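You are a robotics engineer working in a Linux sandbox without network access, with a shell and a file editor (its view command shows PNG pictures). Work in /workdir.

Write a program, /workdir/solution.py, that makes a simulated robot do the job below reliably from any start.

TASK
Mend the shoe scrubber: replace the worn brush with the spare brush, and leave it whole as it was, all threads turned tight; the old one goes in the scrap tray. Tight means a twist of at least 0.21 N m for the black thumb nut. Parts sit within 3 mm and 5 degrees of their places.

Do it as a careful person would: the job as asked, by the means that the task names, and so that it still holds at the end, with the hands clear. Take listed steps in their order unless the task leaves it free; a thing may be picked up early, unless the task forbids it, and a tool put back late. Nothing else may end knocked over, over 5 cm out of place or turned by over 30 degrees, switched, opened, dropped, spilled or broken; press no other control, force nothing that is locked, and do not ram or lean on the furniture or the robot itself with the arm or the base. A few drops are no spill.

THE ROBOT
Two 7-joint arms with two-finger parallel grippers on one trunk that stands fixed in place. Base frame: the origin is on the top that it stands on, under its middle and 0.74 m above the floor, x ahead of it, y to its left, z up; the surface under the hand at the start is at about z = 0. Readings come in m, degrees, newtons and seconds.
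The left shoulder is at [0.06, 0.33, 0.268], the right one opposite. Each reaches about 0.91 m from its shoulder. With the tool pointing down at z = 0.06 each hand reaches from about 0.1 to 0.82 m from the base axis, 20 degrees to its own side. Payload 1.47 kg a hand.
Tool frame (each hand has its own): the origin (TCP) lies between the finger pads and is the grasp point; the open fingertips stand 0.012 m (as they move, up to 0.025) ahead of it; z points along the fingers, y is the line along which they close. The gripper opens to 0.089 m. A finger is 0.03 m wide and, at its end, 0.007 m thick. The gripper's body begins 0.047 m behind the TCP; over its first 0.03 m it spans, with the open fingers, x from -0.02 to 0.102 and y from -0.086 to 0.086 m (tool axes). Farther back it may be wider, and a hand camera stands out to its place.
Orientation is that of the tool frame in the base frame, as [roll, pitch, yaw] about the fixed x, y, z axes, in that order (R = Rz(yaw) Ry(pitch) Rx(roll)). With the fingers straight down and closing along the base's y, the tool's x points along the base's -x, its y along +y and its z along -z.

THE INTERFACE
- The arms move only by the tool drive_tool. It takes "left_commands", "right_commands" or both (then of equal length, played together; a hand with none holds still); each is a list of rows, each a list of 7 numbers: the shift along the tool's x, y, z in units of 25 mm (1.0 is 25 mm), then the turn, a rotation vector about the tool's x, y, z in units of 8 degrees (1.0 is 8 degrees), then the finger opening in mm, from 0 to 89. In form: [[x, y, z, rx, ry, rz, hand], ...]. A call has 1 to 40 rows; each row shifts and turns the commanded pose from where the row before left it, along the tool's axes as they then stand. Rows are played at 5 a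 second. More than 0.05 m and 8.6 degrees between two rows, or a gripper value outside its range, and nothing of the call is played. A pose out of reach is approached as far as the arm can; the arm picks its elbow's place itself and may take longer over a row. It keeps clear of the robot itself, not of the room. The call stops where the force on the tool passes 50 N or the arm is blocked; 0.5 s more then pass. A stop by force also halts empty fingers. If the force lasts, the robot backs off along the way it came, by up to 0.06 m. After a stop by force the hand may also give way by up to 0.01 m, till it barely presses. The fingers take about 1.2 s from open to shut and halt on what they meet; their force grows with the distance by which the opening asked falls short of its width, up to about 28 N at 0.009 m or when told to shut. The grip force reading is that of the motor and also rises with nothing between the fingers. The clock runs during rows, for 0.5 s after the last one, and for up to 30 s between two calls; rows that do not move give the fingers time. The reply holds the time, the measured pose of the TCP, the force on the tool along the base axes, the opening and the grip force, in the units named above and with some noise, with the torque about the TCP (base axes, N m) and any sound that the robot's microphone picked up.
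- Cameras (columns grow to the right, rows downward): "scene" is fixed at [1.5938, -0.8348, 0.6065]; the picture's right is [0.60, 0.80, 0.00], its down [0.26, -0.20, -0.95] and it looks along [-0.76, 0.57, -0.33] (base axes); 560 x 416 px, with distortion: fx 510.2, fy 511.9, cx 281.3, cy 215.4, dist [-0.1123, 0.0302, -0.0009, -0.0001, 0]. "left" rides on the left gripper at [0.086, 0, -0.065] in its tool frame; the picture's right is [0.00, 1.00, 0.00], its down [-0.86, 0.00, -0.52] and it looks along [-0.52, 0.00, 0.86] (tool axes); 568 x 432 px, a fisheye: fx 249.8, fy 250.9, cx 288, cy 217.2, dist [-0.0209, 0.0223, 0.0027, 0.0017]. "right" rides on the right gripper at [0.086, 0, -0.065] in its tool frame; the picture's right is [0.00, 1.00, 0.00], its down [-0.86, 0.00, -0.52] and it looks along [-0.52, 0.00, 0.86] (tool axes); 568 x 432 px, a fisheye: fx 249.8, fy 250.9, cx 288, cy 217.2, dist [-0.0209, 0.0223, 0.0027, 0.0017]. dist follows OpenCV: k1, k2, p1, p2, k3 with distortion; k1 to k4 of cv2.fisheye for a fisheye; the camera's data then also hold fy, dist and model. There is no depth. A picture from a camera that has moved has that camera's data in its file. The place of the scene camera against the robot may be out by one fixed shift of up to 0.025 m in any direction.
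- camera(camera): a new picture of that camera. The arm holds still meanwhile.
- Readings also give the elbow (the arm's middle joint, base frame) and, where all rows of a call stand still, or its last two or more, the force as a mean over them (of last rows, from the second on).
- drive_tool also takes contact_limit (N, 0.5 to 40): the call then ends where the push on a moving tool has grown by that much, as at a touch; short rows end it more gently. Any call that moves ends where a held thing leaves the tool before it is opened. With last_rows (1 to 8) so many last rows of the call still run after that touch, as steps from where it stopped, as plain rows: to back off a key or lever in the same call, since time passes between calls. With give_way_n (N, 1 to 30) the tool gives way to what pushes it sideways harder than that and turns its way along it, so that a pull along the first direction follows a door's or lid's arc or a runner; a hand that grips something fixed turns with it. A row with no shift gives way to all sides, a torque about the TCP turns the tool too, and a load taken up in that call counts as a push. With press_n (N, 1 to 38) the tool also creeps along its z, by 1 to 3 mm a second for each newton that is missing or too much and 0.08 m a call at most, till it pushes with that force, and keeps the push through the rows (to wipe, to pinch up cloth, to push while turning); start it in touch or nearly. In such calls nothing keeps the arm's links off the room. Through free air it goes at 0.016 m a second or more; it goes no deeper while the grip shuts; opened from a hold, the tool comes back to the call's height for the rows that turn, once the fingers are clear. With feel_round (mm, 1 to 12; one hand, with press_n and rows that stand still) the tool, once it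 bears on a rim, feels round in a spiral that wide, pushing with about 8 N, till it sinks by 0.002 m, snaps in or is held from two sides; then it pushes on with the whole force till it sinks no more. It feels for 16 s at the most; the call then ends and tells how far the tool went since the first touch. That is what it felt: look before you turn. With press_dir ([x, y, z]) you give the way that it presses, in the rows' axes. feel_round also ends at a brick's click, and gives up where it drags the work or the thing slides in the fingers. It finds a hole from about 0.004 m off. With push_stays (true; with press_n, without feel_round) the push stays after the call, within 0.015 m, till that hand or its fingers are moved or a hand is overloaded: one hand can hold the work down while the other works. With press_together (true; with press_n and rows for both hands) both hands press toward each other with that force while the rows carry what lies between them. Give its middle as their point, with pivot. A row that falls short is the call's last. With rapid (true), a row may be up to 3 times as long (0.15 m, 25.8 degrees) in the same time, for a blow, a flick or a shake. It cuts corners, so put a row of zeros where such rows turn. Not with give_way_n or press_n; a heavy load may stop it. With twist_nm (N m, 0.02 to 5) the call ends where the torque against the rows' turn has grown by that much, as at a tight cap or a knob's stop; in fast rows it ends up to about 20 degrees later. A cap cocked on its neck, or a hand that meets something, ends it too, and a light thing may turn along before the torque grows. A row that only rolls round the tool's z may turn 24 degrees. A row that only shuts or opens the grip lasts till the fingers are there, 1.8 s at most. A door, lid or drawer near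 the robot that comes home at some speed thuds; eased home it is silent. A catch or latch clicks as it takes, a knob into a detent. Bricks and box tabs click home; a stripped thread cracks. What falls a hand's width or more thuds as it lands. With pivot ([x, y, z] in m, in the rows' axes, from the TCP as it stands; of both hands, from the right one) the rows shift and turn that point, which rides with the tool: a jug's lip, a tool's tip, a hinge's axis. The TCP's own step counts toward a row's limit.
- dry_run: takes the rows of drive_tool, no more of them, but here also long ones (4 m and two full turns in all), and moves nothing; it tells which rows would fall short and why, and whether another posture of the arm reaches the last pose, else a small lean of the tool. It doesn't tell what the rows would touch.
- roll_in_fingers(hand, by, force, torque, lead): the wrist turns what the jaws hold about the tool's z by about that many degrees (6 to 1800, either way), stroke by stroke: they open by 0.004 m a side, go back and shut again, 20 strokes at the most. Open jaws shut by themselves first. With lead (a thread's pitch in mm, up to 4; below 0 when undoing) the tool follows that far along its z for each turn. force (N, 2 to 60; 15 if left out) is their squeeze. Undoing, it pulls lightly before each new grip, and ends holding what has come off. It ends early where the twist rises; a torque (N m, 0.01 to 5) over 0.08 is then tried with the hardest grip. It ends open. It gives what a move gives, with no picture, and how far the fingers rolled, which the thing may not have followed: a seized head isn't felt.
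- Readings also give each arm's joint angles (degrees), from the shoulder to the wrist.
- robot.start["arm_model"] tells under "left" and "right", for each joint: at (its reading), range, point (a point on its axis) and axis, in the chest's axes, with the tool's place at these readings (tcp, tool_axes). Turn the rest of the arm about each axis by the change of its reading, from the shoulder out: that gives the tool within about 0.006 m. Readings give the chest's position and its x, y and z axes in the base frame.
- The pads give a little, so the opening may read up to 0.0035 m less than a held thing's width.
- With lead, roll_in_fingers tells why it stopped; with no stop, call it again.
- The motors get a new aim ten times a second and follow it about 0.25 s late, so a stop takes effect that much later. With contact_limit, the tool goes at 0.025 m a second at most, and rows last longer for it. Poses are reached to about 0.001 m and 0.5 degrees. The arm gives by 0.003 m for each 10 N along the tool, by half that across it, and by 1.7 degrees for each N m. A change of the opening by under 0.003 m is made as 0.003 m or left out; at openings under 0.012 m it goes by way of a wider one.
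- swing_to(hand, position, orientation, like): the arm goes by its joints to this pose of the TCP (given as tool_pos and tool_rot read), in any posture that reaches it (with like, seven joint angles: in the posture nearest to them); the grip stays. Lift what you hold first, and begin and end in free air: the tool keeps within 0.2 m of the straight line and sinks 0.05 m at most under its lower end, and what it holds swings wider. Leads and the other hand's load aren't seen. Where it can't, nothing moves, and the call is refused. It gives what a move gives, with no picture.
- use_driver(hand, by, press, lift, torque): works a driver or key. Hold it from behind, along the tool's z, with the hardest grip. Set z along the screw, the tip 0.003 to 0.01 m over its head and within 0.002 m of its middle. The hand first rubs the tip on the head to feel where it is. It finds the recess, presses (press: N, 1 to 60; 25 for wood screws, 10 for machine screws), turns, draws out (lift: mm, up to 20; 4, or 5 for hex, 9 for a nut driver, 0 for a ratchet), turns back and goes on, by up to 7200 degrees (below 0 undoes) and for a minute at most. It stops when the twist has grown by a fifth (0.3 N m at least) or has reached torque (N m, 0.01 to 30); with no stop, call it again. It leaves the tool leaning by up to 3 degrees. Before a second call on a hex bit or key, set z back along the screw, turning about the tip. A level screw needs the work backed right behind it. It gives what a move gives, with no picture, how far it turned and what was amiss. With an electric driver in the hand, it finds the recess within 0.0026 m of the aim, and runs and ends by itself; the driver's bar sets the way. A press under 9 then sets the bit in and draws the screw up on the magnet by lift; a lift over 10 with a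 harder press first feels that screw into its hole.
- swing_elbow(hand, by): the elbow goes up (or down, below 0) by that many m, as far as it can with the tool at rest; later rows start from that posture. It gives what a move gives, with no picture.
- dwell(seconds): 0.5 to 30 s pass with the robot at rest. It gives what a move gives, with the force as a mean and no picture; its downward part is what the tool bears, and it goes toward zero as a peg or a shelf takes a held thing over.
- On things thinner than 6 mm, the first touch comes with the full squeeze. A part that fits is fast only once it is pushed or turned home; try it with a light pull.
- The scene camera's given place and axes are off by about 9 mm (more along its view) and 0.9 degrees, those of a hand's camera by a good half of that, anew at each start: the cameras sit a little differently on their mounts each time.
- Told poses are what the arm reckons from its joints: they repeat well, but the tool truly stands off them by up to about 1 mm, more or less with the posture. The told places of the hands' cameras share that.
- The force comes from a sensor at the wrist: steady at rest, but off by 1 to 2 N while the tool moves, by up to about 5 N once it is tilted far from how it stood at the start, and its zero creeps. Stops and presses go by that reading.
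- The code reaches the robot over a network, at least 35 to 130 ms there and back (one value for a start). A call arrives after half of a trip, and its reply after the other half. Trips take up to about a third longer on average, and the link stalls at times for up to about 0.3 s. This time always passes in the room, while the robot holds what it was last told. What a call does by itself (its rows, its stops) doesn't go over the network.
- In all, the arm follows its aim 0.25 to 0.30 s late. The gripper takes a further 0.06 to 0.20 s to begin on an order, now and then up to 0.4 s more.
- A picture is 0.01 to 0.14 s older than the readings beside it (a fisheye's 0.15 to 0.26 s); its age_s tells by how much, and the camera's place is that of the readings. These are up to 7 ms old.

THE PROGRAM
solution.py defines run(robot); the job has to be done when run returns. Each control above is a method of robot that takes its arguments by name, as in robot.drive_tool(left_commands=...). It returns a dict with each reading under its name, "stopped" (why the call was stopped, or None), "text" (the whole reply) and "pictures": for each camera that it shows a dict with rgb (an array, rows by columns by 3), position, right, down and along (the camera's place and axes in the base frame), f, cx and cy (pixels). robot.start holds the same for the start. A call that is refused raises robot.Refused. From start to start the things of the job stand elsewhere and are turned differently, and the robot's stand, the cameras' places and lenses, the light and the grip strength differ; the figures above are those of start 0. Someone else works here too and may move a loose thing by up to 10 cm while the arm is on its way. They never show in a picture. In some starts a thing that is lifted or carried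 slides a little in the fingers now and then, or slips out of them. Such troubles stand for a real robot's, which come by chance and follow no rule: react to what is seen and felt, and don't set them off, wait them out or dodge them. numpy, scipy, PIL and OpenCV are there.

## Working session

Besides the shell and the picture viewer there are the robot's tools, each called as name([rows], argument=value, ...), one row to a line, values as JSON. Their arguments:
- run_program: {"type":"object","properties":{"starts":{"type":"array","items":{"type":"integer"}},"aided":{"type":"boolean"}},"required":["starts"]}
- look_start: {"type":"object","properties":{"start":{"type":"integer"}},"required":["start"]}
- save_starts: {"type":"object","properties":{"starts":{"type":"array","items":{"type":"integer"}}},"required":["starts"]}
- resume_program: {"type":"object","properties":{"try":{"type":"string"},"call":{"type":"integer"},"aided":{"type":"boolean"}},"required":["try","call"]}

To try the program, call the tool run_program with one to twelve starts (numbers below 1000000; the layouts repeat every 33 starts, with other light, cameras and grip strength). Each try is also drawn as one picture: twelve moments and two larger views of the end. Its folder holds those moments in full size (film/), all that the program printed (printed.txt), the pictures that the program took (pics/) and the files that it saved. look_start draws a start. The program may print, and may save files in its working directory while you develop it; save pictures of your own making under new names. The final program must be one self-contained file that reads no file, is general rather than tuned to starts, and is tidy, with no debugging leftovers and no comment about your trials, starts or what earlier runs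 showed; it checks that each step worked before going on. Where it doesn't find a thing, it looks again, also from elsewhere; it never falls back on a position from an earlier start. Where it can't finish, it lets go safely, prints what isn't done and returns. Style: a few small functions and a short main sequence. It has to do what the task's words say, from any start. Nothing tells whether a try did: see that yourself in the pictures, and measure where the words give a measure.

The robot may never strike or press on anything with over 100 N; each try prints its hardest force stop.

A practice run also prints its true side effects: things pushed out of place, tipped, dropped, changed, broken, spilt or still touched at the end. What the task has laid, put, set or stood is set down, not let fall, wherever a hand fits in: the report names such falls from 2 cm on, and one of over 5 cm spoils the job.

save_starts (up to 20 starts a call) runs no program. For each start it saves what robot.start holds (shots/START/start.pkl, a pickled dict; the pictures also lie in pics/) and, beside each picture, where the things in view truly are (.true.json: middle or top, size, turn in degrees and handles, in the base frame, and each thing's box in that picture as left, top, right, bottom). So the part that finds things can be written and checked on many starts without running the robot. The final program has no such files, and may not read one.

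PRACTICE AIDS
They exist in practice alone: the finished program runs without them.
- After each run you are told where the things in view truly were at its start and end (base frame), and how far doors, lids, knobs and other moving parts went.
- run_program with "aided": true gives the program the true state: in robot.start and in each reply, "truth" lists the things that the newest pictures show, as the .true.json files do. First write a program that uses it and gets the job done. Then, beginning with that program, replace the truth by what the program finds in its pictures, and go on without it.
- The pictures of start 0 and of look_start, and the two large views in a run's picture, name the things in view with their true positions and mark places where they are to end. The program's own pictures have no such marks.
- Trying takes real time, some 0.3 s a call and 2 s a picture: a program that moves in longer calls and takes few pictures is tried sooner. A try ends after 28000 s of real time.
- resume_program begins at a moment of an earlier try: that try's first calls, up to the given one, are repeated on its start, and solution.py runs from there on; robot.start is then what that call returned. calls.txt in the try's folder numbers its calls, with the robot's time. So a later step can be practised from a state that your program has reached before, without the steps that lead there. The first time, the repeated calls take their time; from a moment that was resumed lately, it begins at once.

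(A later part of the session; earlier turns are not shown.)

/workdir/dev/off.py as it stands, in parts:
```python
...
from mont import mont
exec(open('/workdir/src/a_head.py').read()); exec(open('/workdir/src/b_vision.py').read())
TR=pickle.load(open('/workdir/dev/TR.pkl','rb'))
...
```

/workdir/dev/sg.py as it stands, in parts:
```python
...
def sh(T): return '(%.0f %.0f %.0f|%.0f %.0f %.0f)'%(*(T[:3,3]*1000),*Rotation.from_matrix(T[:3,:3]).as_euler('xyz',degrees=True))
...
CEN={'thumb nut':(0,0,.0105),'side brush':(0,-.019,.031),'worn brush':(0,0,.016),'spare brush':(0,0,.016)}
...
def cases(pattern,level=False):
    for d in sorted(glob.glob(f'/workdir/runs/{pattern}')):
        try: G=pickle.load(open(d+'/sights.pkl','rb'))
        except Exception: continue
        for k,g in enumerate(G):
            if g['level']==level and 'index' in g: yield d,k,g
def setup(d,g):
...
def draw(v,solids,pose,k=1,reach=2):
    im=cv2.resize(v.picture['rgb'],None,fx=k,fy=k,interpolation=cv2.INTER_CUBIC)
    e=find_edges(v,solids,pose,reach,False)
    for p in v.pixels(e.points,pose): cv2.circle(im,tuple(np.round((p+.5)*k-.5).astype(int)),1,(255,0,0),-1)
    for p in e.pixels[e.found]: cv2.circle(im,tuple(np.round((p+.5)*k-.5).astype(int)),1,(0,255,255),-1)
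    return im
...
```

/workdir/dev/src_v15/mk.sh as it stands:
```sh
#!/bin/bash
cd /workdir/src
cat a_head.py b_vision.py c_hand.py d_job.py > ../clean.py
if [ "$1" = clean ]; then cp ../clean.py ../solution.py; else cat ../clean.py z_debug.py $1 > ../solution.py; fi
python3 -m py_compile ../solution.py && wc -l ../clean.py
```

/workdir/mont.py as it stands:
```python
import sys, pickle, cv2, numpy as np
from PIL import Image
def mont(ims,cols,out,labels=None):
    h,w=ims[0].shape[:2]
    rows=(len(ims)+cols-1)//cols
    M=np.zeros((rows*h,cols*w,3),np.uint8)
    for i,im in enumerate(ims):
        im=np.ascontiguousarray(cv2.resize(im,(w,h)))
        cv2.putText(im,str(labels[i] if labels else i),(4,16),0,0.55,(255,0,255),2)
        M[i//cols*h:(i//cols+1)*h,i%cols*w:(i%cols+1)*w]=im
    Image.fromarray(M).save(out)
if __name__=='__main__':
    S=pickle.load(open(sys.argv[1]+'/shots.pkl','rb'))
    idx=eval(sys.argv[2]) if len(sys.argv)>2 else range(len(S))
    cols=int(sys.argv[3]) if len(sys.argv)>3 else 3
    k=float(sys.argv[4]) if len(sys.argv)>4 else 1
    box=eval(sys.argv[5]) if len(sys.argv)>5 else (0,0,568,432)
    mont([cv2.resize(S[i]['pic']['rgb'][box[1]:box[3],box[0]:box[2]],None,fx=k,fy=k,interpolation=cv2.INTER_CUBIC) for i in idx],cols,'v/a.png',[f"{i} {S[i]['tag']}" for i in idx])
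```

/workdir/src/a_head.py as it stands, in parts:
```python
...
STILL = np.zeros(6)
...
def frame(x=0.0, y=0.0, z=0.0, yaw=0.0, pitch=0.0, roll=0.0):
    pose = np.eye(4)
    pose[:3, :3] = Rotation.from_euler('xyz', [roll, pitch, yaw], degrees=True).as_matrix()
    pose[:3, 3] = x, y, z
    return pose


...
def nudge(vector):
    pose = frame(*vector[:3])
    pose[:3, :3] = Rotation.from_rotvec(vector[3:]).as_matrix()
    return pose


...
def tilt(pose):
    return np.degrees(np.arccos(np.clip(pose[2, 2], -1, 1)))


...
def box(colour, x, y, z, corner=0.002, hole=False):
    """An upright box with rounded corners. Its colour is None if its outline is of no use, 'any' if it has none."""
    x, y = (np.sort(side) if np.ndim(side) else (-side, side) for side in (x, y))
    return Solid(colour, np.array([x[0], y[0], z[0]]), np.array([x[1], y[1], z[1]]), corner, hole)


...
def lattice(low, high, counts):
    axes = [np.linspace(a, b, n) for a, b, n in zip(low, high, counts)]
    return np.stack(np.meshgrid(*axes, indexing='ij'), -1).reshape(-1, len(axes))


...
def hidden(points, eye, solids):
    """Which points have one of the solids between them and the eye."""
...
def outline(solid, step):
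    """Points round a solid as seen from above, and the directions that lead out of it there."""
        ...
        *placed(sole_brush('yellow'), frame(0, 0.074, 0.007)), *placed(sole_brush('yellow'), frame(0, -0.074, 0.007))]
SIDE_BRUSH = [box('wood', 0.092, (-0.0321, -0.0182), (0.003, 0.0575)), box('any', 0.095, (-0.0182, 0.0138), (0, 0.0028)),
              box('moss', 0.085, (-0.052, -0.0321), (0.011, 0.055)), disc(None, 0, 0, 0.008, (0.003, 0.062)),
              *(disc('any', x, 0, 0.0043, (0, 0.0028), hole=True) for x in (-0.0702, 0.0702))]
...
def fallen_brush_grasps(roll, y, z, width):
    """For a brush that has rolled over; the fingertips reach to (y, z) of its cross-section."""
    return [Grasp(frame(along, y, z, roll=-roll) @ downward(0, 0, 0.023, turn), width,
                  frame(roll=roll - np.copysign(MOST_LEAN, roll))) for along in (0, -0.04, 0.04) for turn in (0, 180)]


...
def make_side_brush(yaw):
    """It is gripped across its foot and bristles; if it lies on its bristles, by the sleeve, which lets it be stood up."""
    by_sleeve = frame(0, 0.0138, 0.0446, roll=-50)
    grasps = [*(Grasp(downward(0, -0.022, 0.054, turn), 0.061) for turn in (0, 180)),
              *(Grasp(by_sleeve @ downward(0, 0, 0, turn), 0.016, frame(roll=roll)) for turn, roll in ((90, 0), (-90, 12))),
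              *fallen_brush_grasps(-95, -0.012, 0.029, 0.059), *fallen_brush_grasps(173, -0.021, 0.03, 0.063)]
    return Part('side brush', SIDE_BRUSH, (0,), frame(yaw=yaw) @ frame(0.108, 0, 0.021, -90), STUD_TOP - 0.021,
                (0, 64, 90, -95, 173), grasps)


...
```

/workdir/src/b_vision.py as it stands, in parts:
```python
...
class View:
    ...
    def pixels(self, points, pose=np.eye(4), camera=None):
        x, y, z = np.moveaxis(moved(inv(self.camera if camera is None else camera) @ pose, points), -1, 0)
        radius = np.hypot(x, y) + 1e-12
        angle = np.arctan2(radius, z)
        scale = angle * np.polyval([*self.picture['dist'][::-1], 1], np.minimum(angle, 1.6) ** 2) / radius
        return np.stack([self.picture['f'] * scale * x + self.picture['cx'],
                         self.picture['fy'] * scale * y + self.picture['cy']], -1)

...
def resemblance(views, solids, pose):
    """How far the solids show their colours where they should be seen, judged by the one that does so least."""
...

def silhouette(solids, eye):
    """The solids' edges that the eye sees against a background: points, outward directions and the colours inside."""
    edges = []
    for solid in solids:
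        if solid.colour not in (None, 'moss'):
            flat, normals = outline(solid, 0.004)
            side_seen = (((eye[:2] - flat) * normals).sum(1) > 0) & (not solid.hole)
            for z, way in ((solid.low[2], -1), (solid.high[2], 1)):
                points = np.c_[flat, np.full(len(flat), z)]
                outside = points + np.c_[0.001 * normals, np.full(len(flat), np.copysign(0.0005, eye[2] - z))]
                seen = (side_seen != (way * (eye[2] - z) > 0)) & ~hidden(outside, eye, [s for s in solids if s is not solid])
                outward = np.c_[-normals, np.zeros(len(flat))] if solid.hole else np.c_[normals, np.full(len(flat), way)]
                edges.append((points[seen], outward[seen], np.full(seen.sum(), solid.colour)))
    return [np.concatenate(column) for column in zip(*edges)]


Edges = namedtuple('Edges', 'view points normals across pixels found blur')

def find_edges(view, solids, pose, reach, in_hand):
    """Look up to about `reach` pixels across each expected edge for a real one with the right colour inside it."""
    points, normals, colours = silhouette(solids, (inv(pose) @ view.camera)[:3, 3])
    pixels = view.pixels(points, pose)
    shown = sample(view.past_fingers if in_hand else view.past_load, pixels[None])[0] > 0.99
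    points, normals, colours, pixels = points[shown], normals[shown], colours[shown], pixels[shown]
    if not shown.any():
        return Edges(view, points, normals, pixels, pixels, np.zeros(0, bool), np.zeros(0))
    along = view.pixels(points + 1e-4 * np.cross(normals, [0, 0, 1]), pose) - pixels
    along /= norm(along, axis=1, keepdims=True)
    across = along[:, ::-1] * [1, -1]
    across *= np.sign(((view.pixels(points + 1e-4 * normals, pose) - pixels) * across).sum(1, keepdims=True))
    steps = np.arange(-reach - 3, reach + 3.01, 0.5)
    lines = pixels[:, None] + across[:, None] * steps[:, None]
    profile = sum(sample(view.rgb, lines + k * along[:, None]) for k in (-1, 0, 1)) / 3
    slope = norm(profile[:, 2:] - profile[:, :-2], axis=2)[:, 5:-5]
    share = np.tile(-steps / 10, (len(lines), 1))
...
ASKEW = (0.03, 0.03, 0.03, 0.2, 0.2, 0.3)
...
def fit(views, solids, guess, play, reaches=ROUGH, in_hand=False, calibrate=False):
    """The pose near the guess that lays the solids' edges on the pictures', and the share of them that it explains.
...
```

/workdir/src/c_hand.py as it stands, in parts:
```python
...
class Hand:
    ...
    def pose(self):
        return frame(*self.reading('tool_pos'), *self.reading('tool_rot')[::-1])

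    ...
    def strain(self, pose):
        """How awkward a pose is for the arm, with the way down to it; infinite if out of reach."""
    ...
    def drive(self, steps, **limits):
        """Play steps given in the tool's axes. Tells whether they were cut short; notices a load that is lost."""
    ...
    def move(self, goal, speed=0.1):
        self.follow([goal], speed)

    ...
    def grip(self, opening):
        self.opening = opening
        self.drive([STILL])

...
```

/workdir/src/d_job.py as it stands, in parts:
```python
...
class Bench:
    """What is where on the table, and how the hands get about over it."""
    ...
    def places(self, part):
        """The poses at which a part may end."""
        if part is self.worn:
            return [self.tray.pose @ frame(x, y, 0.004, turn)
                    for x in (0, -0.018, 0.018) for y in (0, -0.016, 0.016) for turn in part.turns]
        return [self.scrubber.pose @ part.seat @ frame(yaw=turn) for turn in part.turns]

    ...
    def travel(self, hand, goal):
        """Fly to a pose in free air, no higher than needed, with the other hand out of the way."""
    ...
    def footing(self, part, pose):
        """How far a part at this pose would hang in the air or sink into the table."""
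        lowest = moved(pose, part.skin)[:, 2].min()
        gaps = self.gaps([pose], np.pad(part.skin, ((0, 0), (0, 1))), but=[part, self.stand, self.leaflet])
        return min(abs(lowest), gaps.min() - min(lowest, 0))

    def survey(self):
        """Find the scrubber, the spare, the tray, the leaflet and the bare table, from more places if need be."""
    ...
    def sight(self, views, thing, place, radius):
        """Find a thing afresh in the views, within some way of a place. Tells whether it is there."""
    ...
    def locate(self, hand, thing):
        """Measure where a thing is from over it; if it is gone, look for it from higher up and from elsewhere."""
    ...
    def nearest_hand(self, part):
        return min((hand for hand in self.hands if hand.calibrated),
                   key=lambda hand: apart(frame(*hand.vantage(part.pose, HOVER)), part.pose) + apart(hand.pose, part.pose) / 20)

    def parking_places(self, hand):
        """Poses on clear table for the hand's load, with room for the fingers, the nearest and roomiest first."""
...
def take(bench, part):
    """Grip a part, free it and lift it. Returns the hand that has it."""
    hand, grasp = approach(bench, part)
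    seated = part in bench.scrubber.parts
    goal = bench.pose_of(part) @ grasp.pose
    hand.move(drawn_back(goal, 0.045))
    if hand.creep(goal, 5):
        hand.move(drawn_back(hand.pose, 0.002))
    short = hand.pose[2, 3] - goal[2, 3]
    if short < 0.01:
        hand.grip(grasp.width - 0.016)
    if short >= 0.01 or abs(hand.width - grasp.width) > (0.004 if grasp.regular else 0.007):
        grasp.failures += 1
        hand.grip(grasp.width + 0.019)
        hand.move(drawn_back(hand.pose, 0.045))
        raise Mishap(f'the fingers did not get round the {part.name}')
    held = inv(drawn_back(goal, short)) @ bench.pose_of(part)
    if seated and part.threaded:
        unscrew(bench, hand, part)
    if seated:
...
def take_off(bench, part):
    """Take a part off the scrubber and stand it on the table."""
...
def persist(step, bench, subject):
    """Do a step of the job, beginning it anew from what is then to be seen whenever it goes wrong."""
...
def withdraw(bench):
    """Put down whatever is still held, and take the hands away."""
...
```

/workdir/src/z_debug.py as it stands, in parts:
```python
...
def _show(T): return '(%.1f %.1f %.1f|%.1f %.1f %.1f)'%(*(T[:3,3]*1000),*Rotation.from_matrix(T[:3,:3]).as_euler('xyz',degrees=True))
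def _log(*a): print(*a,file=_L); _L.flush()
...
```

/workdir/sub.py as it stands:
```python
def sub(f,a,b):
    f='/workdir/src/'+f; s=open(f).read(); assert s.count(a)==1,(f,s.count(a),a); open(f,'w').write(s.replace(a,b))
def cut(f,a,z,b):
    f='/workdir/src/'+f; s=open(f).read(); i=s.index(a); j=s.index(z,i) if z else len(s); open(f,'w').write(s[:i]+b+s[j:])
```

```bash
cat /tmp/bash_jobs.1000/0920324f93c7/stdout
```

```text
016_start2 3 thumb nut r0.1 d0.05 True (213 75 18|179 2 -180) err 3 mm -2 deg 1s 
016_start2 4 thumb nut r0.1 d0.00 True (214 75 19|178 -0 -1) err 2 mm -2 deg 5s 
016_start2 5 thumb nut r0.1 d0.12 True (207 -44 -0|0 0 -0) err 1 mm 1 deg 1s 
016_start2 9 side brush r0.1 d0.06 True (383 222 87|86 -0 -37) err 2 mm -4 deg 13s 
016_start2 10 side brush r0.1 d0.22 False   10s 
016_start2 11 side brush r0.3 d0.22 True (819 871 88|128 12 -79) err 545 mm 30 deg 14s BAD
016_start2 12 side brush r0.1 d0.19 False   11s 
016_start2 13 side brush r0.3 d0.19 False   15s BAD
016_start2 14 side brush r0.1 d0.29 False   14s 
016_start2 15 side brush r0.3 d0.29 True (755 485 76|134 -3 -92) err 156 mm 37 deg 15s BAD
016_start2 16 side brush r0.1 d0.08 False   12s BAD
016_start2 17 side brush r0.3 d0.08 False   15s BAD
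016_start3 9 worn brush r0.1 d0.19 False   3s 
016_start3 10 worn brush r0.3 d0.19 True (101 -88 1|20 -0 70) err 4 mm 20 deg 1s BAD
016_start4 6 side brush r0.1 d0.03 True (504 -196 53|90 -0 104) err 1 mm 0 deg 2s 
016_start4 12 side brush r0.1 d0.06 True (592 -248 53|90 -0 75) err 2 mm -0 deg 4s 
016_start4 18 side brush r0.1 d0.07 True (583 -337 53|89 0 117) err 2 mm -1 deg 2s 
016_start4 24 side brush r0.1 d0.03 True (550 -249 -1|-0 0 96) err 2 mm 0 deg 2s 
016_start4 32 side brush r0.1 d0.03 True (440 551 51|77 -0 -0) err 10 mm -13 deg 15s BAD
016_start4 33 side brush r0.1 d0.05 True (397 573 37|68 -0 -0) err 4 mm 4 deg 15s 
016_start4 39 side brush r0.1 d0.07 True (423 554 33|61 -1 -4) err 3 mm -3 deg 13s 
016_start4 45 side brush r0.1 d0.05 True (409 567 52|89 -0 -1) err 2 mm -1 deg 13s 
016_start4 46 side brush r0.1 d0.03 True (409 563 50|77 2 -1) err 11 mm -13 deg 14s BAD
016_start4 51 side brush r0.1 d0.07 True (566 520 51|89 0 103) err 2 mm -1 deg 13s 
```

```bash
cd /workdir/src; PYTHONPATH=.. python3 - <<'EOF'
from sub import *
cut('b_vision.py','def silhouette(','Edges = namedtuple','''def rims(solid, eye):
    """The level edges where a solid turns away from the eye: points, outward directions and directions along them."""
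    flat, normals = outline(solid, 0.004)
    side_seen = (((eye[:2] - flat) * normals).sum(1) > 0) & (not solid.hole)
    for z, way in ((solid.low[2], -1), (solid.high[2], 1)):
        seen = side_seen != (way * (eye[2] - z) > 0)
        outward = np.c_[-normals, np.zeros(len(flat))] if solid.hole else np.c_[normals, np.full(len(flat), way)]
        yield np.c_[flat, np.full(len(flat), z)][seen], outward[seen], np.cross(outward[seen], [0, 0, 1])


def flanks(solid, eye):
    """The same for the two edges that run up its sides."""
    corners = lattice(solid.low[:2] + solid.corner, solid.high[:2] - solid.corner, (2, 2))
    rays = (corners - eye[:2]) / norm(corners - eye[:2], axis=1, keepdims=True)
    heights = np.arange(solid.low[2] + 0.002, solid.high[2] - 0.001, 0.003)[:, None]
    for aside in (rays[:, ::-1] * [-1, 1], rays[:, ::-1] * [1, -1]):
        outer = np.argmax(rays @ aside.mean(0))
        points = np.r_[corners[outer] + solid.corner * aside[outer], 0] + heights * [0, 0, 1]
        yield points, np.tile([*aside[outer], 0], (len(points), 1)), np.tile([0, 0, 1], (len(points), 1))


def silhouette(solids, eye, upright):
    """The solids' edges that the eye sees against a background, with the colours inside them."""
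    edges = []
    for solid in (solid for solid in solids if solid.colour not in (None, 'moss')):
        for points, outward, along in [*rims(solid, eye), *(() if upright else flanks(solid, eye))]:
            outside = points + 0.001 * outward * [1, 1, 0] * (-1 if solid.hole else 1)
            outside[:, 2] += np.copysign(0.0005, eye[2] - points[:, 2])
            seen = ~hidden(outside, eye, [s for s in solids if s is not solid])
            edges.append((points[seen], outward[seen], along[seen], np.full(seen.sum(), solid.colour)))
    return [np.concatenate(column) for column in zip(*edges)]


''')
sub('b_vision.py','points, normals, colours = silhouette(solids, (inv(pose) @ view.camera)[:3, 3])','points, normals, along, colours = silhouette(solids, (inv(pose) @ view.camera)[:3, 3], tilt(pose) < 30)')
sub('b_vision.py','points, normals, colours, pixels = points[shown], normals[shown], colours[shown], pixels[shown]','points, normals, along, colours, pixels = (column[shown] for column in (points, normals, along, colours, pixels))')
sub('b_vision.py','view.pixels(points + 1e-4 * np.cross(normals, [0, 0, 1]), pose)','view.pixels(points + 1e-4 * along, pose)')
EOF
cd ../dev; (timeout 280 python3 sg.py "016_start4" | awk '/BAD/ || /False/ || NR%4==0' > /tmp/a.txt &  timeout 280 python3 sg.py "016_start[23]"  > /tmp/b.txt; wait); cat /tmp/a.txt /tmp/b.txt
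```

```text
016_start4 8 side brush r0.1 d0.02 True (513 -195 52|90 0 108) err 1 mm -0 deg 3s 
016_start4 12 side brush r0.1 d0.06 True (592 -248 53|90 -0 75) err 1 mm -0 deg 3s 
016_start4 16 side brush r0.1 d0.07 True (615 -348 52|89 0 89) err 1 mm -1 deg 19s 
016_start4 20 side brush r0.1 d0.07 True (596 -277 52|89 -0 103) err 1 mm -1 deg 15s 
016_start4 24 side brush r0.1 d0.03 True (550 -249 -1|-0 0 96) err 2 mm 0 deg 2s 
016_start4 31 side brush r0.1 d0.07 True (439 553 51|89 0 -1) err 2 mm -1 deg 16s 
016_start4 35 side brush r0.1 d0.05 True (398 561 38|68 -0 1) err 3 mm 4 deg 6s 
016_start2 3 thumb nut r0.1 d0.05 True (213 75 18|179 2 171) err 3 mm -2 deg 1s 
016_start2 4 thumb nut r0.1 d0.00 True (214 75 19|178 -0 -8) err 2 mm -2 deg 7s 
016_start2 5 thumb nut r0.1 d0.12 True (207 -44 -0|0 0 -0) err 1 mm 1 deg 1s 
016_start2 9 side brush r0.1 d0.06 True (382 222 90|89 -0 -37) err 1 mm -1 deg 18s 
016_start2 10 side brush r0.1 d0.22 False   14s 
016_start2 11 side brush r0.3 d0.22 False   18s BAD
016_start2 12 side brush r0.1 d0.19 False   15s 
016_start2 13 side brush r0.3 d0.19 False   19s BAD
016_start2 14 side brush r0.1 d0.29 False   18s 
016_start2 15 side brush r0.3 d0.29 False   16s BAD
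016_start2 16 side brush r0.1 d0.08 False   16s BAD
016_start2 17 side brush r0.3 d0.08 False   20s BAD
016_start3 9 worn brush r0.1 d0.19 False   3s 
016_start3 10 worn brush r0.3 d0.19 True (101 -88 1|20 -0 70) err 4 mm 20 deg 1s BAD
016_start3 11 worn brush r0.1 d0.00 True (102 -91 1|-1 -0 70) err 1 mm 1 deg 1s 
016_start3 16 spare brush r0.1 d0.01 True (388 506 14|-5 5 53) err 1 mm -1 deg 6s 
```

```bash
cd /workdir/dev; cat > sg3.py <<'EOF'
from sg import *
ims=[]
for d,k,g in cases(sys.argv[1]):
    if k not in eval(sys.argv[2]): continue
    b,t,views=setup(d,g); p=g['pose']
    if len(sys.argv)>3: b.sight(views,t,g['place'],g['radius']); p=t.pose
    p,s=fit(views,t.solids,p,ASKEW)
    print(k,sh(p),'%.2f %.2f %.1f'%(s,resemblance(views,t.solids,p),b.footing(t,p)*1000))
    for v in views:
        im=draw(v,t.solids,p,2); c=(v.pixels(np.array([CEN[t.name]]),p)[0]*2).astype(int); c=np.clip(c,[280,220],[1136-280,864-220])
        ims.append(im[c[1]-220:c[1]+220,c[0]-280:c[0]+280])
mont(ims,3,'/workdir/v/a.png')
EOF
python3 sg3.py 016_start4 "[16,31]"
```

```text
16 (615 -349 52|89 0 89) 0.51 0.99 0.3
31 (439 553 51|89 0 -1) 0.53 0.99 0.8
```

View /workdir/v/a.png

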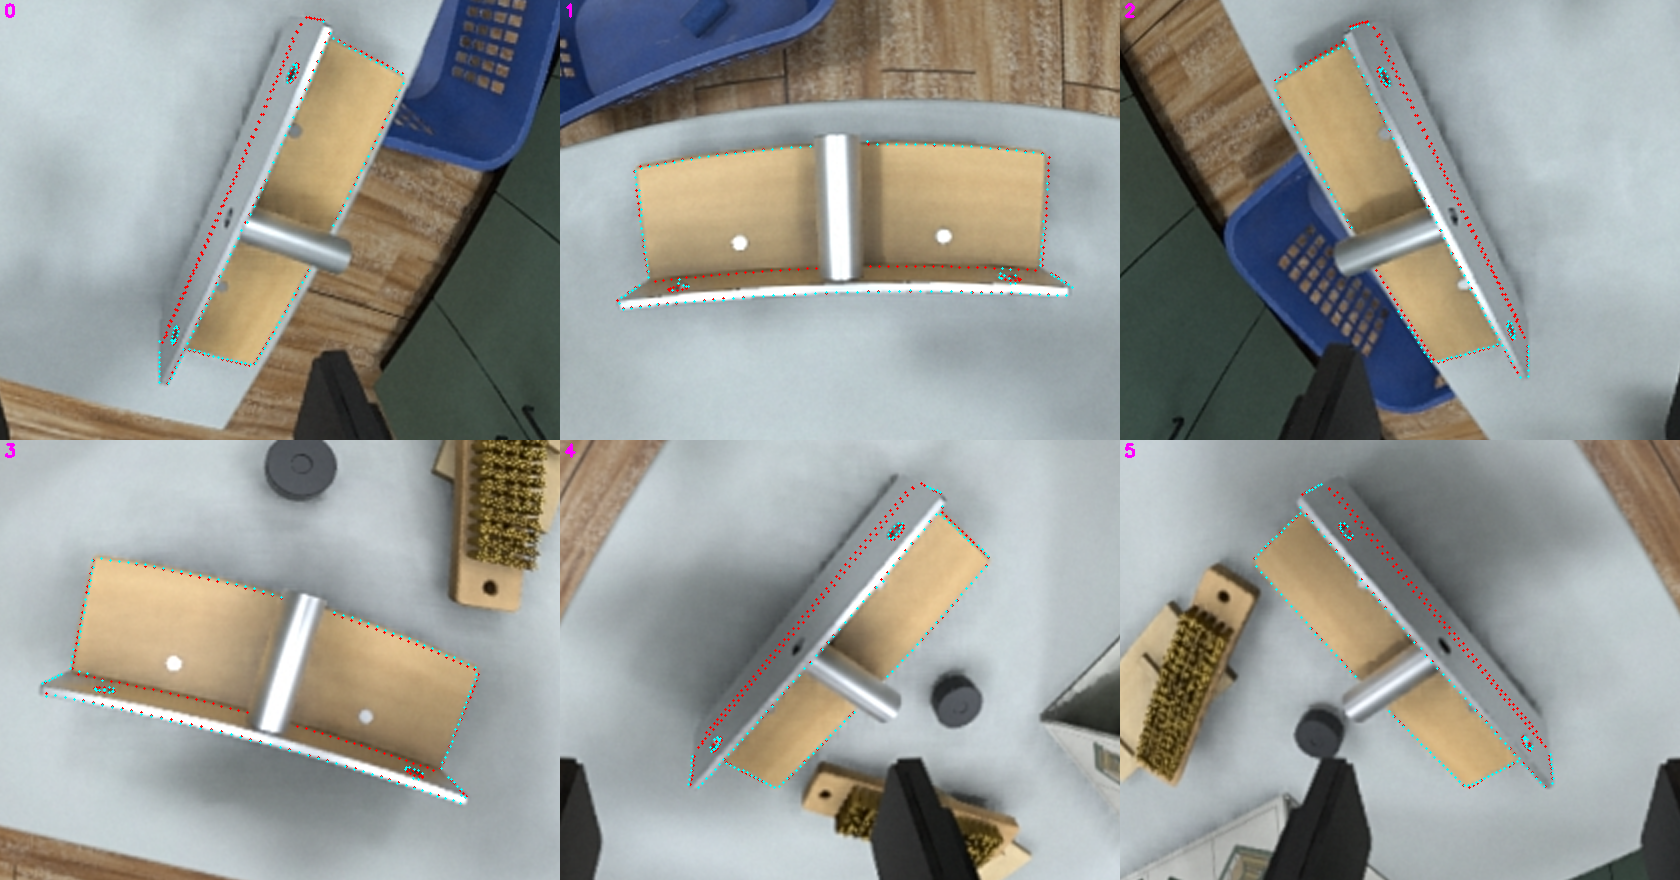

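```bash
cd /workdir/src; PYTHONPATH=.. python3 - <<'EOF'
from sub import *
sub('a_head.py',"box('any', 0.095, (-0.0182, 0.0138), (0, 0.0028))","box('any', 0.095, (-0.0321, 0.0138), (0, 0.0028))")
EOF
cd ../dev; python3 sg3.py 016_start4 "[16,31,33,39,24]"; python3 sg3.py 016_start2 "[9,3,4]";  python3 sg3.py 016_start2 "[3,4]"
```

```text
16 (615 -349 52|89 0 89) 0.63 0.99 0.4
24 (550 -249 -1|-0 0 96) 0.96 0.90 1.0
31 (439 553 51|89 -0 -1) 0.63 0.99 0.8
33 (398 573 38|68 -0 -1) 0.69 0.99 6.4
39 (423 553 33|60 -0 -4) 0.78 0.99 6.8
3 (213 75 18|-179 -2 -10) 0.81 0.82 1.7
4 (214 75 19|-178 0 171) 0.84 0.53 0.7
9 (382 222 90|89 -0 -37) 0.52 0.98 2.3
3 (213 75 18|-179 -2 -10) 0.81 0.82 1.7
4 (214 75 19|-178 0 171) 0.84 0.53 0.7
```

View /workdir/v/a.png

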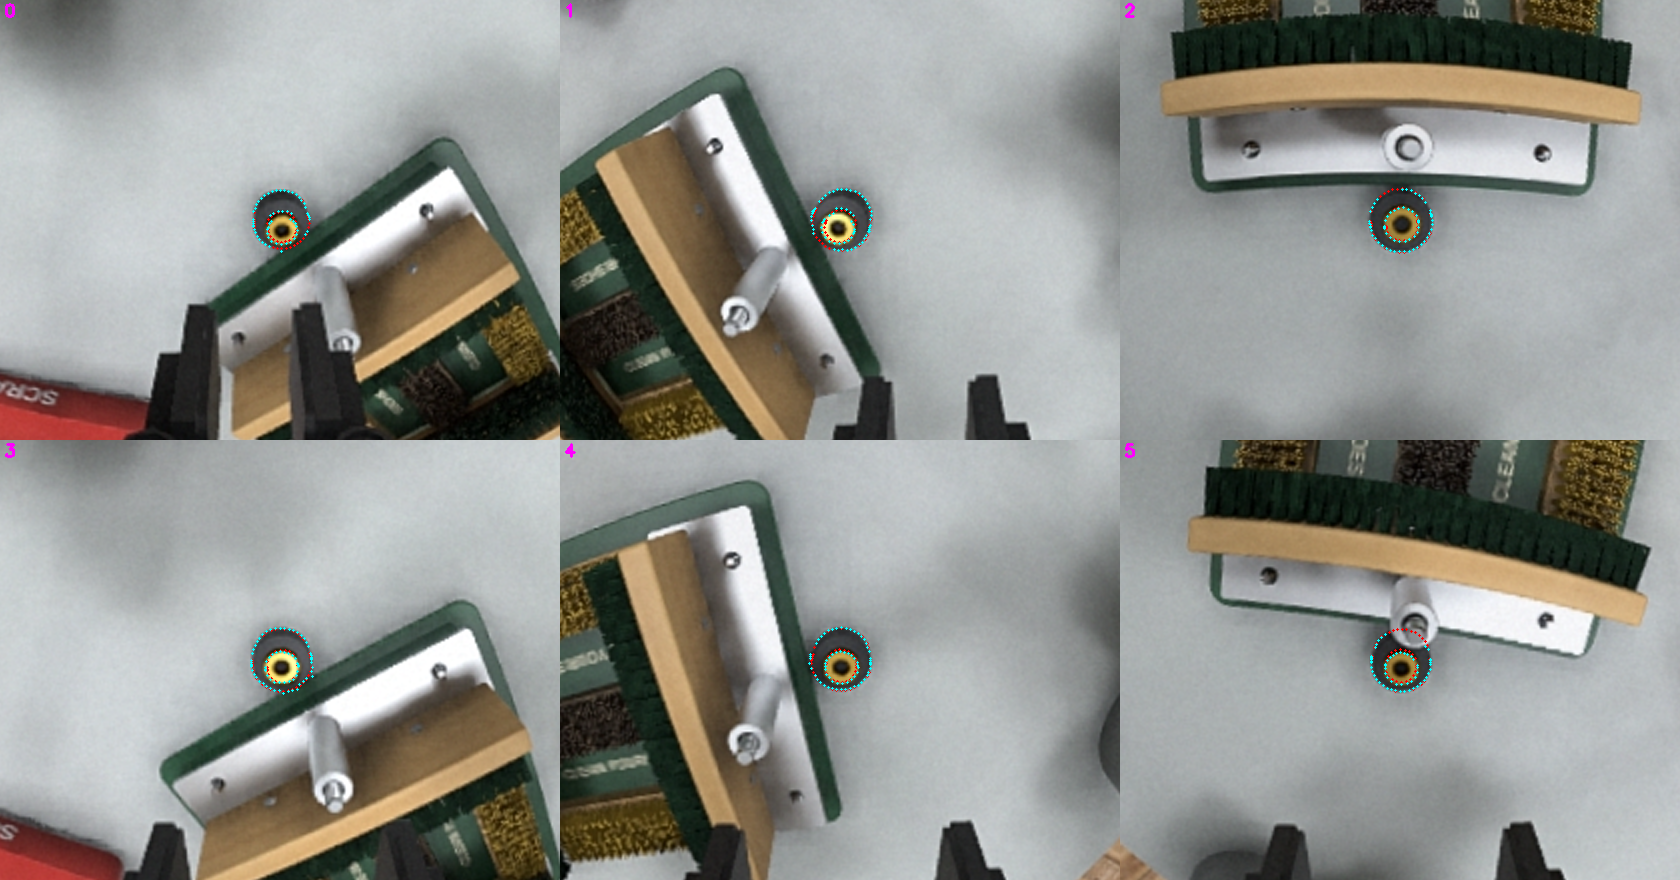

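```bash
cd /workdir/dev; cat > sg5.py <<'EOF'
from sg import *
C=[setup(d,g)+(g,) for d,k,g in cases('016_start4') if k in (10,13,16,19,23,31,41,46,33,39)]
for y in (-.032,-.035,-.038,-.041,-.044,-.048):
    S=list(SIDE_BRUSH); S[1]=box('any',0.095,(y,0.0138),(0,0.0028))
    out=[]
    for b,t,views,g in C:
        p,s=fit(views,S,g['pose'],ASKEW); 
        n=tot=0
        for v in views:
            e=find_edges(v,S,p,2,False); m=(np.abs(e.points[:,1]-y)<1e-4)
            miss=np.abs(((v.pixels(e.points,p)-e.pixels)*e.across).sum(1)); n+=(m&e.found&(miss<.7)).sum(); tot+=m.sum()
        out.append('%.2f/%d:%d/%.0f'%(s,n,tot,tilt(p)))
    print(y,*out)
EOF
python3 sg5.py
```

```text
-0.032 0.66/1:92/89 0.76/39:85/90 0.63/0:92/89 0.72/38:86/90 0.77/35:85/90 0.64/0:92/89 0.69/45:45/68 0.78/43:45/60 0.65/38:133/89 0.66/36:132/89
-0.035 0.66/1:92/89 0.77/0:46/90 0.63/0:92/89 0.73/0:46/90 0.77/0:46/90 0.63/0:92/89 0.69/0:0/68 0.78/0:0/60 0.66/0:92/89 0.65/0:92/89
-0.038 0.69/1:92/90 0.85/1:46/90 0.74/60:92/91 0.78/0:46/90 0.83/0:46/90 0.63/0:92/89 0.69/0:0/68 0.79/0:0/60 0.72/0:92/90 0.72/2:92/90
-0.041 0.82/63:92/90 0.85/41:46/90 0.76/81:92/90 0.84/43:46/90 0.83/41:46/90 0.82/80:92/90 0.69/0:0/68 0.78/0:0/60 0.81/59:92/90 0.84/72:92/90
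-0.044 0.78/80:92/89 0.84/43:46/90 0.73/82:92/89 0.83/43:46/90 0.80/41:46/90 0.85/88:92/89 0.70/0:0/68 0.79/0:0/60 0.83/68:92/90 0.85/80:92/90
-0.048 0.80/39:92/89 0.84/4:46/89 0.75/74:92/89 0.81/26:46/89 0.78/38:46/89 0.83/83:92/89 0.70/0:0/68 0.79/0:0/60 0.83/70:92/89 0.85/80:92/89
```

```bash
cd /workdir/src; PYTHONPATH=.. python3 - <<'EOF'
from sub import *
sub('a_head.py',"box('any', 0.095, (-0.0321, 0.0138), (0, 0.0028))","box('any', 0.095, (-0.041, 0.0138), (0, 0.0028))")
sub('a_head.py',"(-0.052, -0.0321), (0.011, 0.055))","(-0.052, -0.0321), (0.025, 0.055))")
sub('a_head.py',"fallen_brush_grasps(173, -0.021, 0.03, 0.063)","fallen_brush_grasps(173, -0.0136, 0.02, 0.055)")
sub('d_job.py',"    if short < 0.01:\n","    if short < 0.008:\n")
sub('d_job.py',"if short >= 0.01 or","if short >= 0.008 or")
EOF
cat > p11.py <<'EOF'

# repeated drops
_PLAN=[('spare',2),('nut',4),('side',3)]
def _run(robot):
    bench=Bench(robot); bench.survey(); rng=np.random.default_rng(int(robot.start['pictures']['left']['rgb'].sum()))
    for hand in reversed(bench.hands): persist(Bench.calibrate,bench,hand)
    for kind,n in _PLAN:
        part=dict(spare=bench.spare,nut=bench.nuts[0],side=bench.side_brushes[0])[kind]
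        for k in range(n):
            t0=robot.t
            try:
                seated=part in bench.scrubber.parts
                hand=persist(take,bench,part)
                a=hand.pose; b=bench.parking_places(hand)[0]@inv(hand.held) if seated else bench.places(part)[0]@inv(hand.held)
                u=rng.uniform(0.1,1 if kind!='spare' else .3); p=a.copy(); p[:2,3]=a[:2,3]+u*(b[:2,3]-a[:2,3])
                if hand.strain(p)<np.inf: bench.travel(hand,p)
                tl=rng.uniform(0,25); ax=rng.uniform(0,6.28) if kind=='nut' else rng.choice([0,np.pi])
                p=hand.pose; hand.move(p@nudge(np.radians([0,0,0,tl*np.cos(ax),tl*np.sin(ax),0])))
                part.pose,part.level,hand.load=frame(*(hand.pose@hand.held)[:2,3]),False,None
                _log('DROP',kind,_show(hand.pose),'on scrubber at',_show(inv(bench.scrubber.pose)@part.pose))
                w=hand.opening; hand.grip(hand.width+.008); hand.drive([STILL]*3); hand.grip(w); hand.move(p)
                def settle(bench,part):
                    if not part.level: bench.locate(bench.nearest_hand(part),part)
                    if not part.level: take_off(bench,part)
                persist(settle,bench,part)
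                print('OK',kind,k,'%.0f s'%(robot.t-t0)); _log('RECOVERED')
            except Trouble as e:
                print('FAILED',kind,k,e); _log('FAILED',e)
                if any(h.load for h in bench.hands): withdraw(bench)
                break
    withdraw(bench)
EOF
./mk.sh p11.py; cd ../dev; timeout 500 python3 t6.py "range(0,33,8)" | tail -8
```

```text
1251 ../clean.py
0 1s r1.5>0(0.46,-0.03) r0.0>0(0.43,-0.29) r1.6>0(0.32,-0.10) r0.4>0(0.23,-0.13) r0.4>0(0.44,0.07) r2.5>0.4
8 1s r1.0>0(0.42,0.01) r0.0>0(0.40,-0.29) r1.2>0(0.31,-0.15) r0.3>0(0.64,-0.32) r0.2>0(0.35,-0.03) r1.8>0.2
16 1s r0.7>0(0.39,-0.02) l0.9>0(0.37,0.28) l0.7>0(0.54,0.45) l0.8>0(0.20,0.57) l0.7>1.5 l1.0>0.7
24 1s l0.3>0(0.39,0.03) l1.3>0(0.40,0.21) l0.5>0(0.34,-0.07) l1.3>0(0.22,0.54) l0.9>2.3 l0.5>0.9
32 1s l0.0>0(0.41,-0.02) l1.2>0(0.36,0.27) r0.2>0(0.21,-0.07) l1.5>0(0.27,0.54) l0.4>1.4 l0.3>0.4
```

run_program(starts=[7,9,10], aided=true)

```text
start 7: the program ran to its end; ended at 1236 s after 492 calls; force stops 1, the hardest at 56 N; side effects: none; picture: runs/017_start7/film.png
truly, at the start (base frame, m): shoe scrubber base middle [0.32, 0.199, 0.048], turned -80.0 degrees; spare brush middle [0.352, 0.56, 0.028], turned 10.0 degrees; yellow sole brush middle [0.247, 0.187, 0.023], turned -80.0 degrees; yellow sole brush middle [0.393, 0.212, 0.023], turned -80.0 degrees; green side brush middle [0.305, 0.287, 0.052], turned 100.0 degrees; green side brush middle [0.335, 0.111, 0.052], turned -80.0 degrees; black thumb nut middle [0.302, 0.306, 0.093], turned -80.0 degrees; black thumb nut middle [0.338, 0.093, 0.094], turned -80.0 degrees; worn brush middle [0.32, 0.199, 0.023], turned -80.0 degrees; scrap top [0.445, -0.135, 0.004], turned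 -110.0 degrees; brush rest middle [0.324, 0.483, 0.008], turned -91.0 degrees; shoe scrubber leaflet middle [0.578, 0.235, 0.133], turned -88.0 degrees; scrap tray middle [0.445, -0.135, 0.018], turned -110.0 degrees
truly, at the end (base frame, m): shoe scrubber base middle [0.32, 0.199, 0.048], turned -80.0 degrees; spare brush middle [0.284, 0.599, 0.02], turned 18.0 degrees; yellow sole brush middle [0.247, 0.187, 0.023], turned -80.0 degrees; yellow sole brush middle [0.393, 0.212, 0.023], turned -80.0 degrees; green side brush middle [0.305, 0.287, 0.052], turned 100.0 degrees; green side brush middle [0.521, 0.565, 0.031], turned 90.0 degrees; black thumb nut middle [0.302, 0.306, 0.093], turned -80.0 degrees; worn brush middle [0.32, 0.199, 0.023], turned -80.0 degrees; scrap top [0.445, -0.135, 0.004], turned -110.0 degrees; brush rest middle [0.324, 0.483, 0.008], turned -91.0 degrees
Trying again: the spare brush has been moved.
FAILED spare 0 there is no room to put the spare brush down
Trying again: the thumb nut is not where it was.
Trying again: the thumb nut is not where it was.
Trying again: the left hand did not get where it was sent.
Trying again: the left hand did not get where it was sent.
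Trying again: the left hand did not get where it was sent.
Trying again: the left hand did not get where it was sent.
Trying again: the left hand did not get where it was sent.
FAILED nut 0 the left hand did not get where it was sent
Trying again: the side brush found no footing.
Trying again: the side brush is not where it was.
Trying again: the left hand did not get where it was sent.
Trying again: the side brush is not where it was.
Trying again: the side brush is not where it was.
Trying again: the side brush is not where it was.
Trying again: the side brush is not where it was.
FAILED side 0 the side brush is not where it was

start 9: the program ran to its end; ended at 1432 s after 788 calls; force stops 0; side effects: ss nut left on the floor; ss left was dropped, not set down; ss new was dropped, not set down; picture: runs/017_start9/film.png
truly, at the start (base frame, m): shoe scrubber base middle [0.26, 0.02, 0.048], turned -126.0 degrees; spare brush middle [0.349, 0.384, 0.026], turned 63.0 degrees; yellow sole brush middle [0.2, 0.064, 0.023], turned -126.0 degrees; yellow sole brush middle [0.319, -0.024, 0.023], turned -126.0 degrees; green side brush middle [0.313, 0.092, 0.052], turned 54.0 degrees; green side brush middle [0.207, -0.052, 0.052], turned -126.0 degrees; black thumb nut middle [0.324, 0.107, 0.093], turned -126.0 degrees; black thumb nut middle [0.196, -0.067, 0.093], turned -126.0 degrees; worn brush middle [0.26, 0.02, 0.023], turned -126.0 degrees; scrap top [0.44, -0.291, 0.004], turned -86.0 degrees; shoe scrubber leaflet middle [0.567, 0.072, 0.133], turned -95.0 degrees; brush rest middle [0.395, 0.338, 0.008], turned -91.0 degrees; scrap tray middle [0.44, -0.291, 0.018], turned -86.0 degrees
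truly, at the end (base frame, m): shoe scrubber base middle [0.26, 0.02, 0.048], turned -126.0 degrees; spare brush middle [0.205, 0.381, 0.016], turned 60.0 degrees; yellow sole brush middle [0.2, 0.064, 0.023], turned -126.0 degrees; yellow sole brush middle [0.319, -0.024, 0.023], turned -126.0 degrees; green side brush middle [0.508, 0.451, 0.032], turned 15.0 degrees; green side brush middle [0.207, -0.052, 0.052], turned -126.0 degrees; black thumb nut middle [0.196, -0.067, 0.093], turned -126.0 degrees; worn brush middle [0.26, 0.02, 0.023], turned -126.0 degrees; scrap top [0.44, -0.291, 0.004], turned -86.0 degrees
OK spare 0 40 s
Trying again: the fingers did not get round the spare brush.
Trying again: the fingers did not get round the spare brush.
Trying again: the fingers did not get round the spare brush.
Trying again: the fingers did not get round the spare brush.
Trying again: the fingers did not get round the spare brush.
Trying again: the fingers did not get round the spare brush.
Trying again: the fingers did not get round the spare brush.
FAILED spare 1 the fingers did not get round the spare brush
OK nut 0 239 s
OK nut 1 32 s
OK nut 2 151 s
Trying again: the thumb nut has been moved.
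FAILED nut 3 the thumb nut cannot be found
OK side 0 48 s
FAILED side 1 the side brush does not stay upright

start 10: the program ran to its end; ended at 1254 s after 570 calls; force stops 0; side effects: none; picture: runs/017_start10/film.png
truly, at the start (base frame, m): shoe scrubber base middle [0.219, 0.081, 0.048], turned -95.0 degrees; spare brush middle [0.345, 0.322, 0.028], turned 160.0 degrees; yellow sole brush middle [0.145, 0.087, 0.023], turned -95.0 degrees; yellow sole brush middle [0.293, 0.075, 0.023], turned -95.0 degrees; green side brush middle [0.226, 0.17, 0.052], turned 85.0 degrees; green side brush middle [0.212, -0.007, 0.052], turned -95.0 degrees; black thumb nut middle [0.228, 0.189, 0.093], turned -95.0 degrees; black thumb nut middle [0.21, -0.026, 0.093], turned -95.0 degrees; worn brush middle [0.219, 0.081, 0.023], turned -95.0 degrees; scrap top [0.33, -0.241, 0.004], turned -117.0 degrees; brush rest middle [0.388, 0.385, 0.008], turned -112.0 degrees; shoe scrubber leaflet middle [0.58, -0.018, 0.133], turned -88.0 degrees; scrap tray middle [0.33, -0.241, 0.018], turned -117.0 degrees
truly, at the end (base frame, m): shoe scrubber base middle [0.219, 0.081, 0.048], turned -95.0 degrees; spare brush middle [0.28, 0.244, 0.016], turned 161.0 degrees; yellow sole brush middle [0.145, 0.087, 0.023], turned -95.0 degrees; yellow sole brush middle [0.293, 0.075, 0.023], turned -95.0 degrees; green side brush middle [0.281, 0.369, 0.031], turned -57.0 degrees; green side brush middle [0.212, -0.007, 0.052], turned -95.0 degrees; black thumb nut middle [0.506, 0.299, 0.013], turned -149.0 degrees; black thumb nut middle [0.21, -0.026, 0.093], turned -95.0 degrees; worn brush middle [0.219, 0.081, 0.023], turned -95.0 degrees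; scrap top [0.33, -0.241, 0.004], turned -117.0 degrees
OK spare 0 38 s
FAILED spare 1 no hand can get at the spare brush
Trying again: the thumb nut is not where it was.
OK nut 0 189 s
Trying again: the thumb nut is not where it was.
solution.py:1295: UserWarning: Gimbal lock detected. Setting third angle to zero since it is not possible to uniquely determine all angles.
  if after: after(r,*a,**k)
Trying again: the fingers did not get round the thumb nut.
Trying again: the thumb nut has been moved.
Trying again: the fingers did not get round the thumb nut.
Trying again: the thumb nut has been moved.
Trying again: the thumb nut has been moved.
Trying again: the thumb nut has been moved.
FAILED nut 1 the fingers did not get round the thumb nut
Trying again: the side brush is not where it was.
Trying again: the side brush is not where it was.
Trying again: the side brush is not where it was.
Trying again: the side brush is not where it was.
Trying again: the side brush is not where it was.
Trying again: the side brush is not where it was.
Trying again: the side brush is not where it was.
FAILED side 0 the side brush is not where it was
```

```bash
cd /workdir; ls runs | tail -3; wc -l src/*.py | tail -1; cat > ev <<'EOF'
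#!/bin/bash
# ev run from-pattern n : events only
awk -v p="$2" '$0 ~ p {f=1} f' runs/$1/log.txt | grep -E "DROP|!!|sight|grasp|RECOV|FAILED" | grep -v "sight scrubber" | sed -E -e 's/([0-9])\.[0-9]([ |)])/\1\2/g' -e "s/Mishap\('the (thumb nut|side brush|spare brush|worn brush)?//" -e 's/(thumb nut|side brush|spare brush) //' | head -${3:-40} | cut -c1-${4:-150}
EOF
chmod +x ev; ./ev 017_start7 DROP 48
```

```text
017_start10
017_start7
017_start9
 1394 total
DROP spare (339 518 189|-162 0 3) on scrubber at (-319 84 0|0 0 80)
   sight True (282 604 32|162 0 17) [([0.283, 0.599, 0.02], 18.0, 162)]
   sight True (281 603 33|-162 0 -162) [([0.283, 0.599, 0.02], 18.0, 162)]
   grasp left (-40 0 -9|-0 0 180) tipped (0 0 0|125 0 0)
!! park Trouble('there is no room to put the down')
FAILED there is no room to put the down
!! set_down  found no footing')
   grasp left (0 0 28|180 0 30) regular
DROP nut (349 -7 189|172 -8 101) on scrubber at (204 -2 0|0 0 80)
   sight False (352 -2 0|0 0 0) [([0.302, 0.306, 0.093], -80.0, 0), ([0.167, 0.049, 0.015], 74.0, 90)]
   sight True (313 295 99|46 3 -82) [([0.302, 0.306, 0.093], -80.0, 0), ([0.167, 0.049, 0.015], 74.0, 90)]
   sight False (313 295 99|46 3 -82) [([0.302, 0.306, 0.093], -80.0, 0), ([0.167, 0.049, 0.015], 74.0, 90)]
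   sight True (168 42 1|56 0 -130) [([0.302, 0.306, 0.093], -80.0, 0), ([0.167, 0.049, 0.015], 74.0, 90)]
   sight True (177 45 14|91 -0 -106) [([0.302, 0.306, 0.093], -80.0, 0), ([0.167, 0.049, 0.015], 74.0, 90)]
   sight True (177 45 12|89 -0 -106) [([0.302, 0.306, 0.093], -80.0, 0), ([0.167, 0.049, 0.015], 74.0, 90)]
!! approach left hand did not get where it was sent')
   sight True (178 45 14|89 0 -106) [([0.302, 0.306, 0.093], -80.0, 0), ([0.167, 0.049, 0.015], 74.0, 90)]
   sight True (177 46 12|90 -0 -105) [([0.302, 0.306, 0.093], -80.0, 0), ([0.167, 0.049, 0.015], 74.0, 90)]
!! approach left hand did not get where it was sent')
   sight True (177 45 12|89 0 -106) [([0.302, 0.306, 0.093], -80.0, 0), ([0.167, 0.049, 0.015], 74.0, 90)]
   sight True (177 46 13|90 0 -105) [([0.302, 0.306, 0.093], -80.0, 0), ([0.167, 0.049, 0.015], 74.0, 90)]
!! approach left hand did not get where it was sent')
   sight True (177 46 13|90 0 -106) [([0.302, 0.306, 0.093], -80.0, 0), ([0.167, 0.049, 0.015], 74.0, 90)]
   sight True (177 46 12|89 -0 -106) [([0.302, 0.306, 0.093], -80.0, 0), ([0.167, 0.049, 0.015], 74.0, 90)]
!! approach left hand did not get where it was sent')
   sight True (177 46 13|90 0 -105) [([0.302, 0.306, 0.093], -80.0, 0), ([0.167, 0.049, 0.015], 74.0, 90)]
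   sight True (177 46 13|91 0 -105) [([0.302, 0.306, 0.093], -80.0, 0), ([0.167, 0.049, 0.015], 74.0, 90)]
!! approach left hand did not get where it was sent')
   sight True (177 46 13|90 0 -105) [([0.302, 0.306, 0.093], -80.0, 0), ([0.167, 0.049, 0.015], 74.0, 90)]
   sight True (177 46 13|90 -0 -106) [([0.302, 0.306, 0.093], -80.0, 0), ([0.167, 0.049, 0.015], 74.0, 90)]
!! approach left hand did not get where it was sent')
FAILED the left hand did not get where it was sent
   grasp left (0 -22 54|180 0 180) regular
DROP side (255 -22 189|-161 0 9) on scrubber at (212 -101 0|0 0 80)
   sight True (244 -4 50|90 0 -174) [([0.305, 0.287, 0.052], 100.0, 0), ([0.24, 0.026, 0.033], -84.0, 90)]
   sight True (244 -4 50|89 0 -174) [([0.305, 0.287, 0.052], 100.0, 0), ([0.24, 0.026, 0.033], -84.0, 90)]
   grasp left (0 13 44|-180 50 90) tipped (0 0 0|12 0 0)
!! set_down  found no footing')
   sight False (244 -5 50|89 0 -174) [([0.305, 0.287, 0.052], 100.0, 0), ([0.239, -0.011, 0.154], 49.0, 63)]
   sight True (-63 192 27|44 2 -92) [([0.305, 0.287, 0.052], 100.0, 0), ([0.253, -0.004, 0.324], -170.0, 63)]
   sight False (-63 192 27|44 2 -92) [([0.305, 0.287, 0.052], 100.0, 0), ([-0.071, 0.196, 0.154], -22.0, 63)]
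   sight False (-63 192 27|44 2 -92) [([0.305, 0.287, 0.052], 100.0, 0), ([-0.059, 0.169, 0.164], 90.0, 38)]
   sight False (-63 192 27|44 2 -92) [([0.305, 0.287, 0.052], 100.0, 0), ([-0.074, 0.216, 0.338], -94.0, 36)]
   sight True (668 539 45|89 1 87) [([0.305, 0.287, 0.052], 100.0, 0), ([0.382, 0.374, 0.339], -176.0, 36)]
   sight False (668 539 45|89 1 87) [([0.305, 0.287, 0.052], 100.0, 0), ([0.665, 0.513, 0.167], 58.0, 36)]
   sight False (668 539 45|89 1 87) [([0.305, 0.287, 0.052], 100.0, 0), ([0.657, 0.517, 0.336], -165.0, 36)]
   sight False (668 539 45|89 1 87) [([0.305, 0.287, 0.052], 100.0, 0), ([0.353, 0.336, 0.337], 44.0, 36)]
   sight False (668 539 45|89 1 87) [([0.305, 0.287, 0.052], 100.0, 0), ([0.122, 0.635, 0.338], 4.0, 36)]
```

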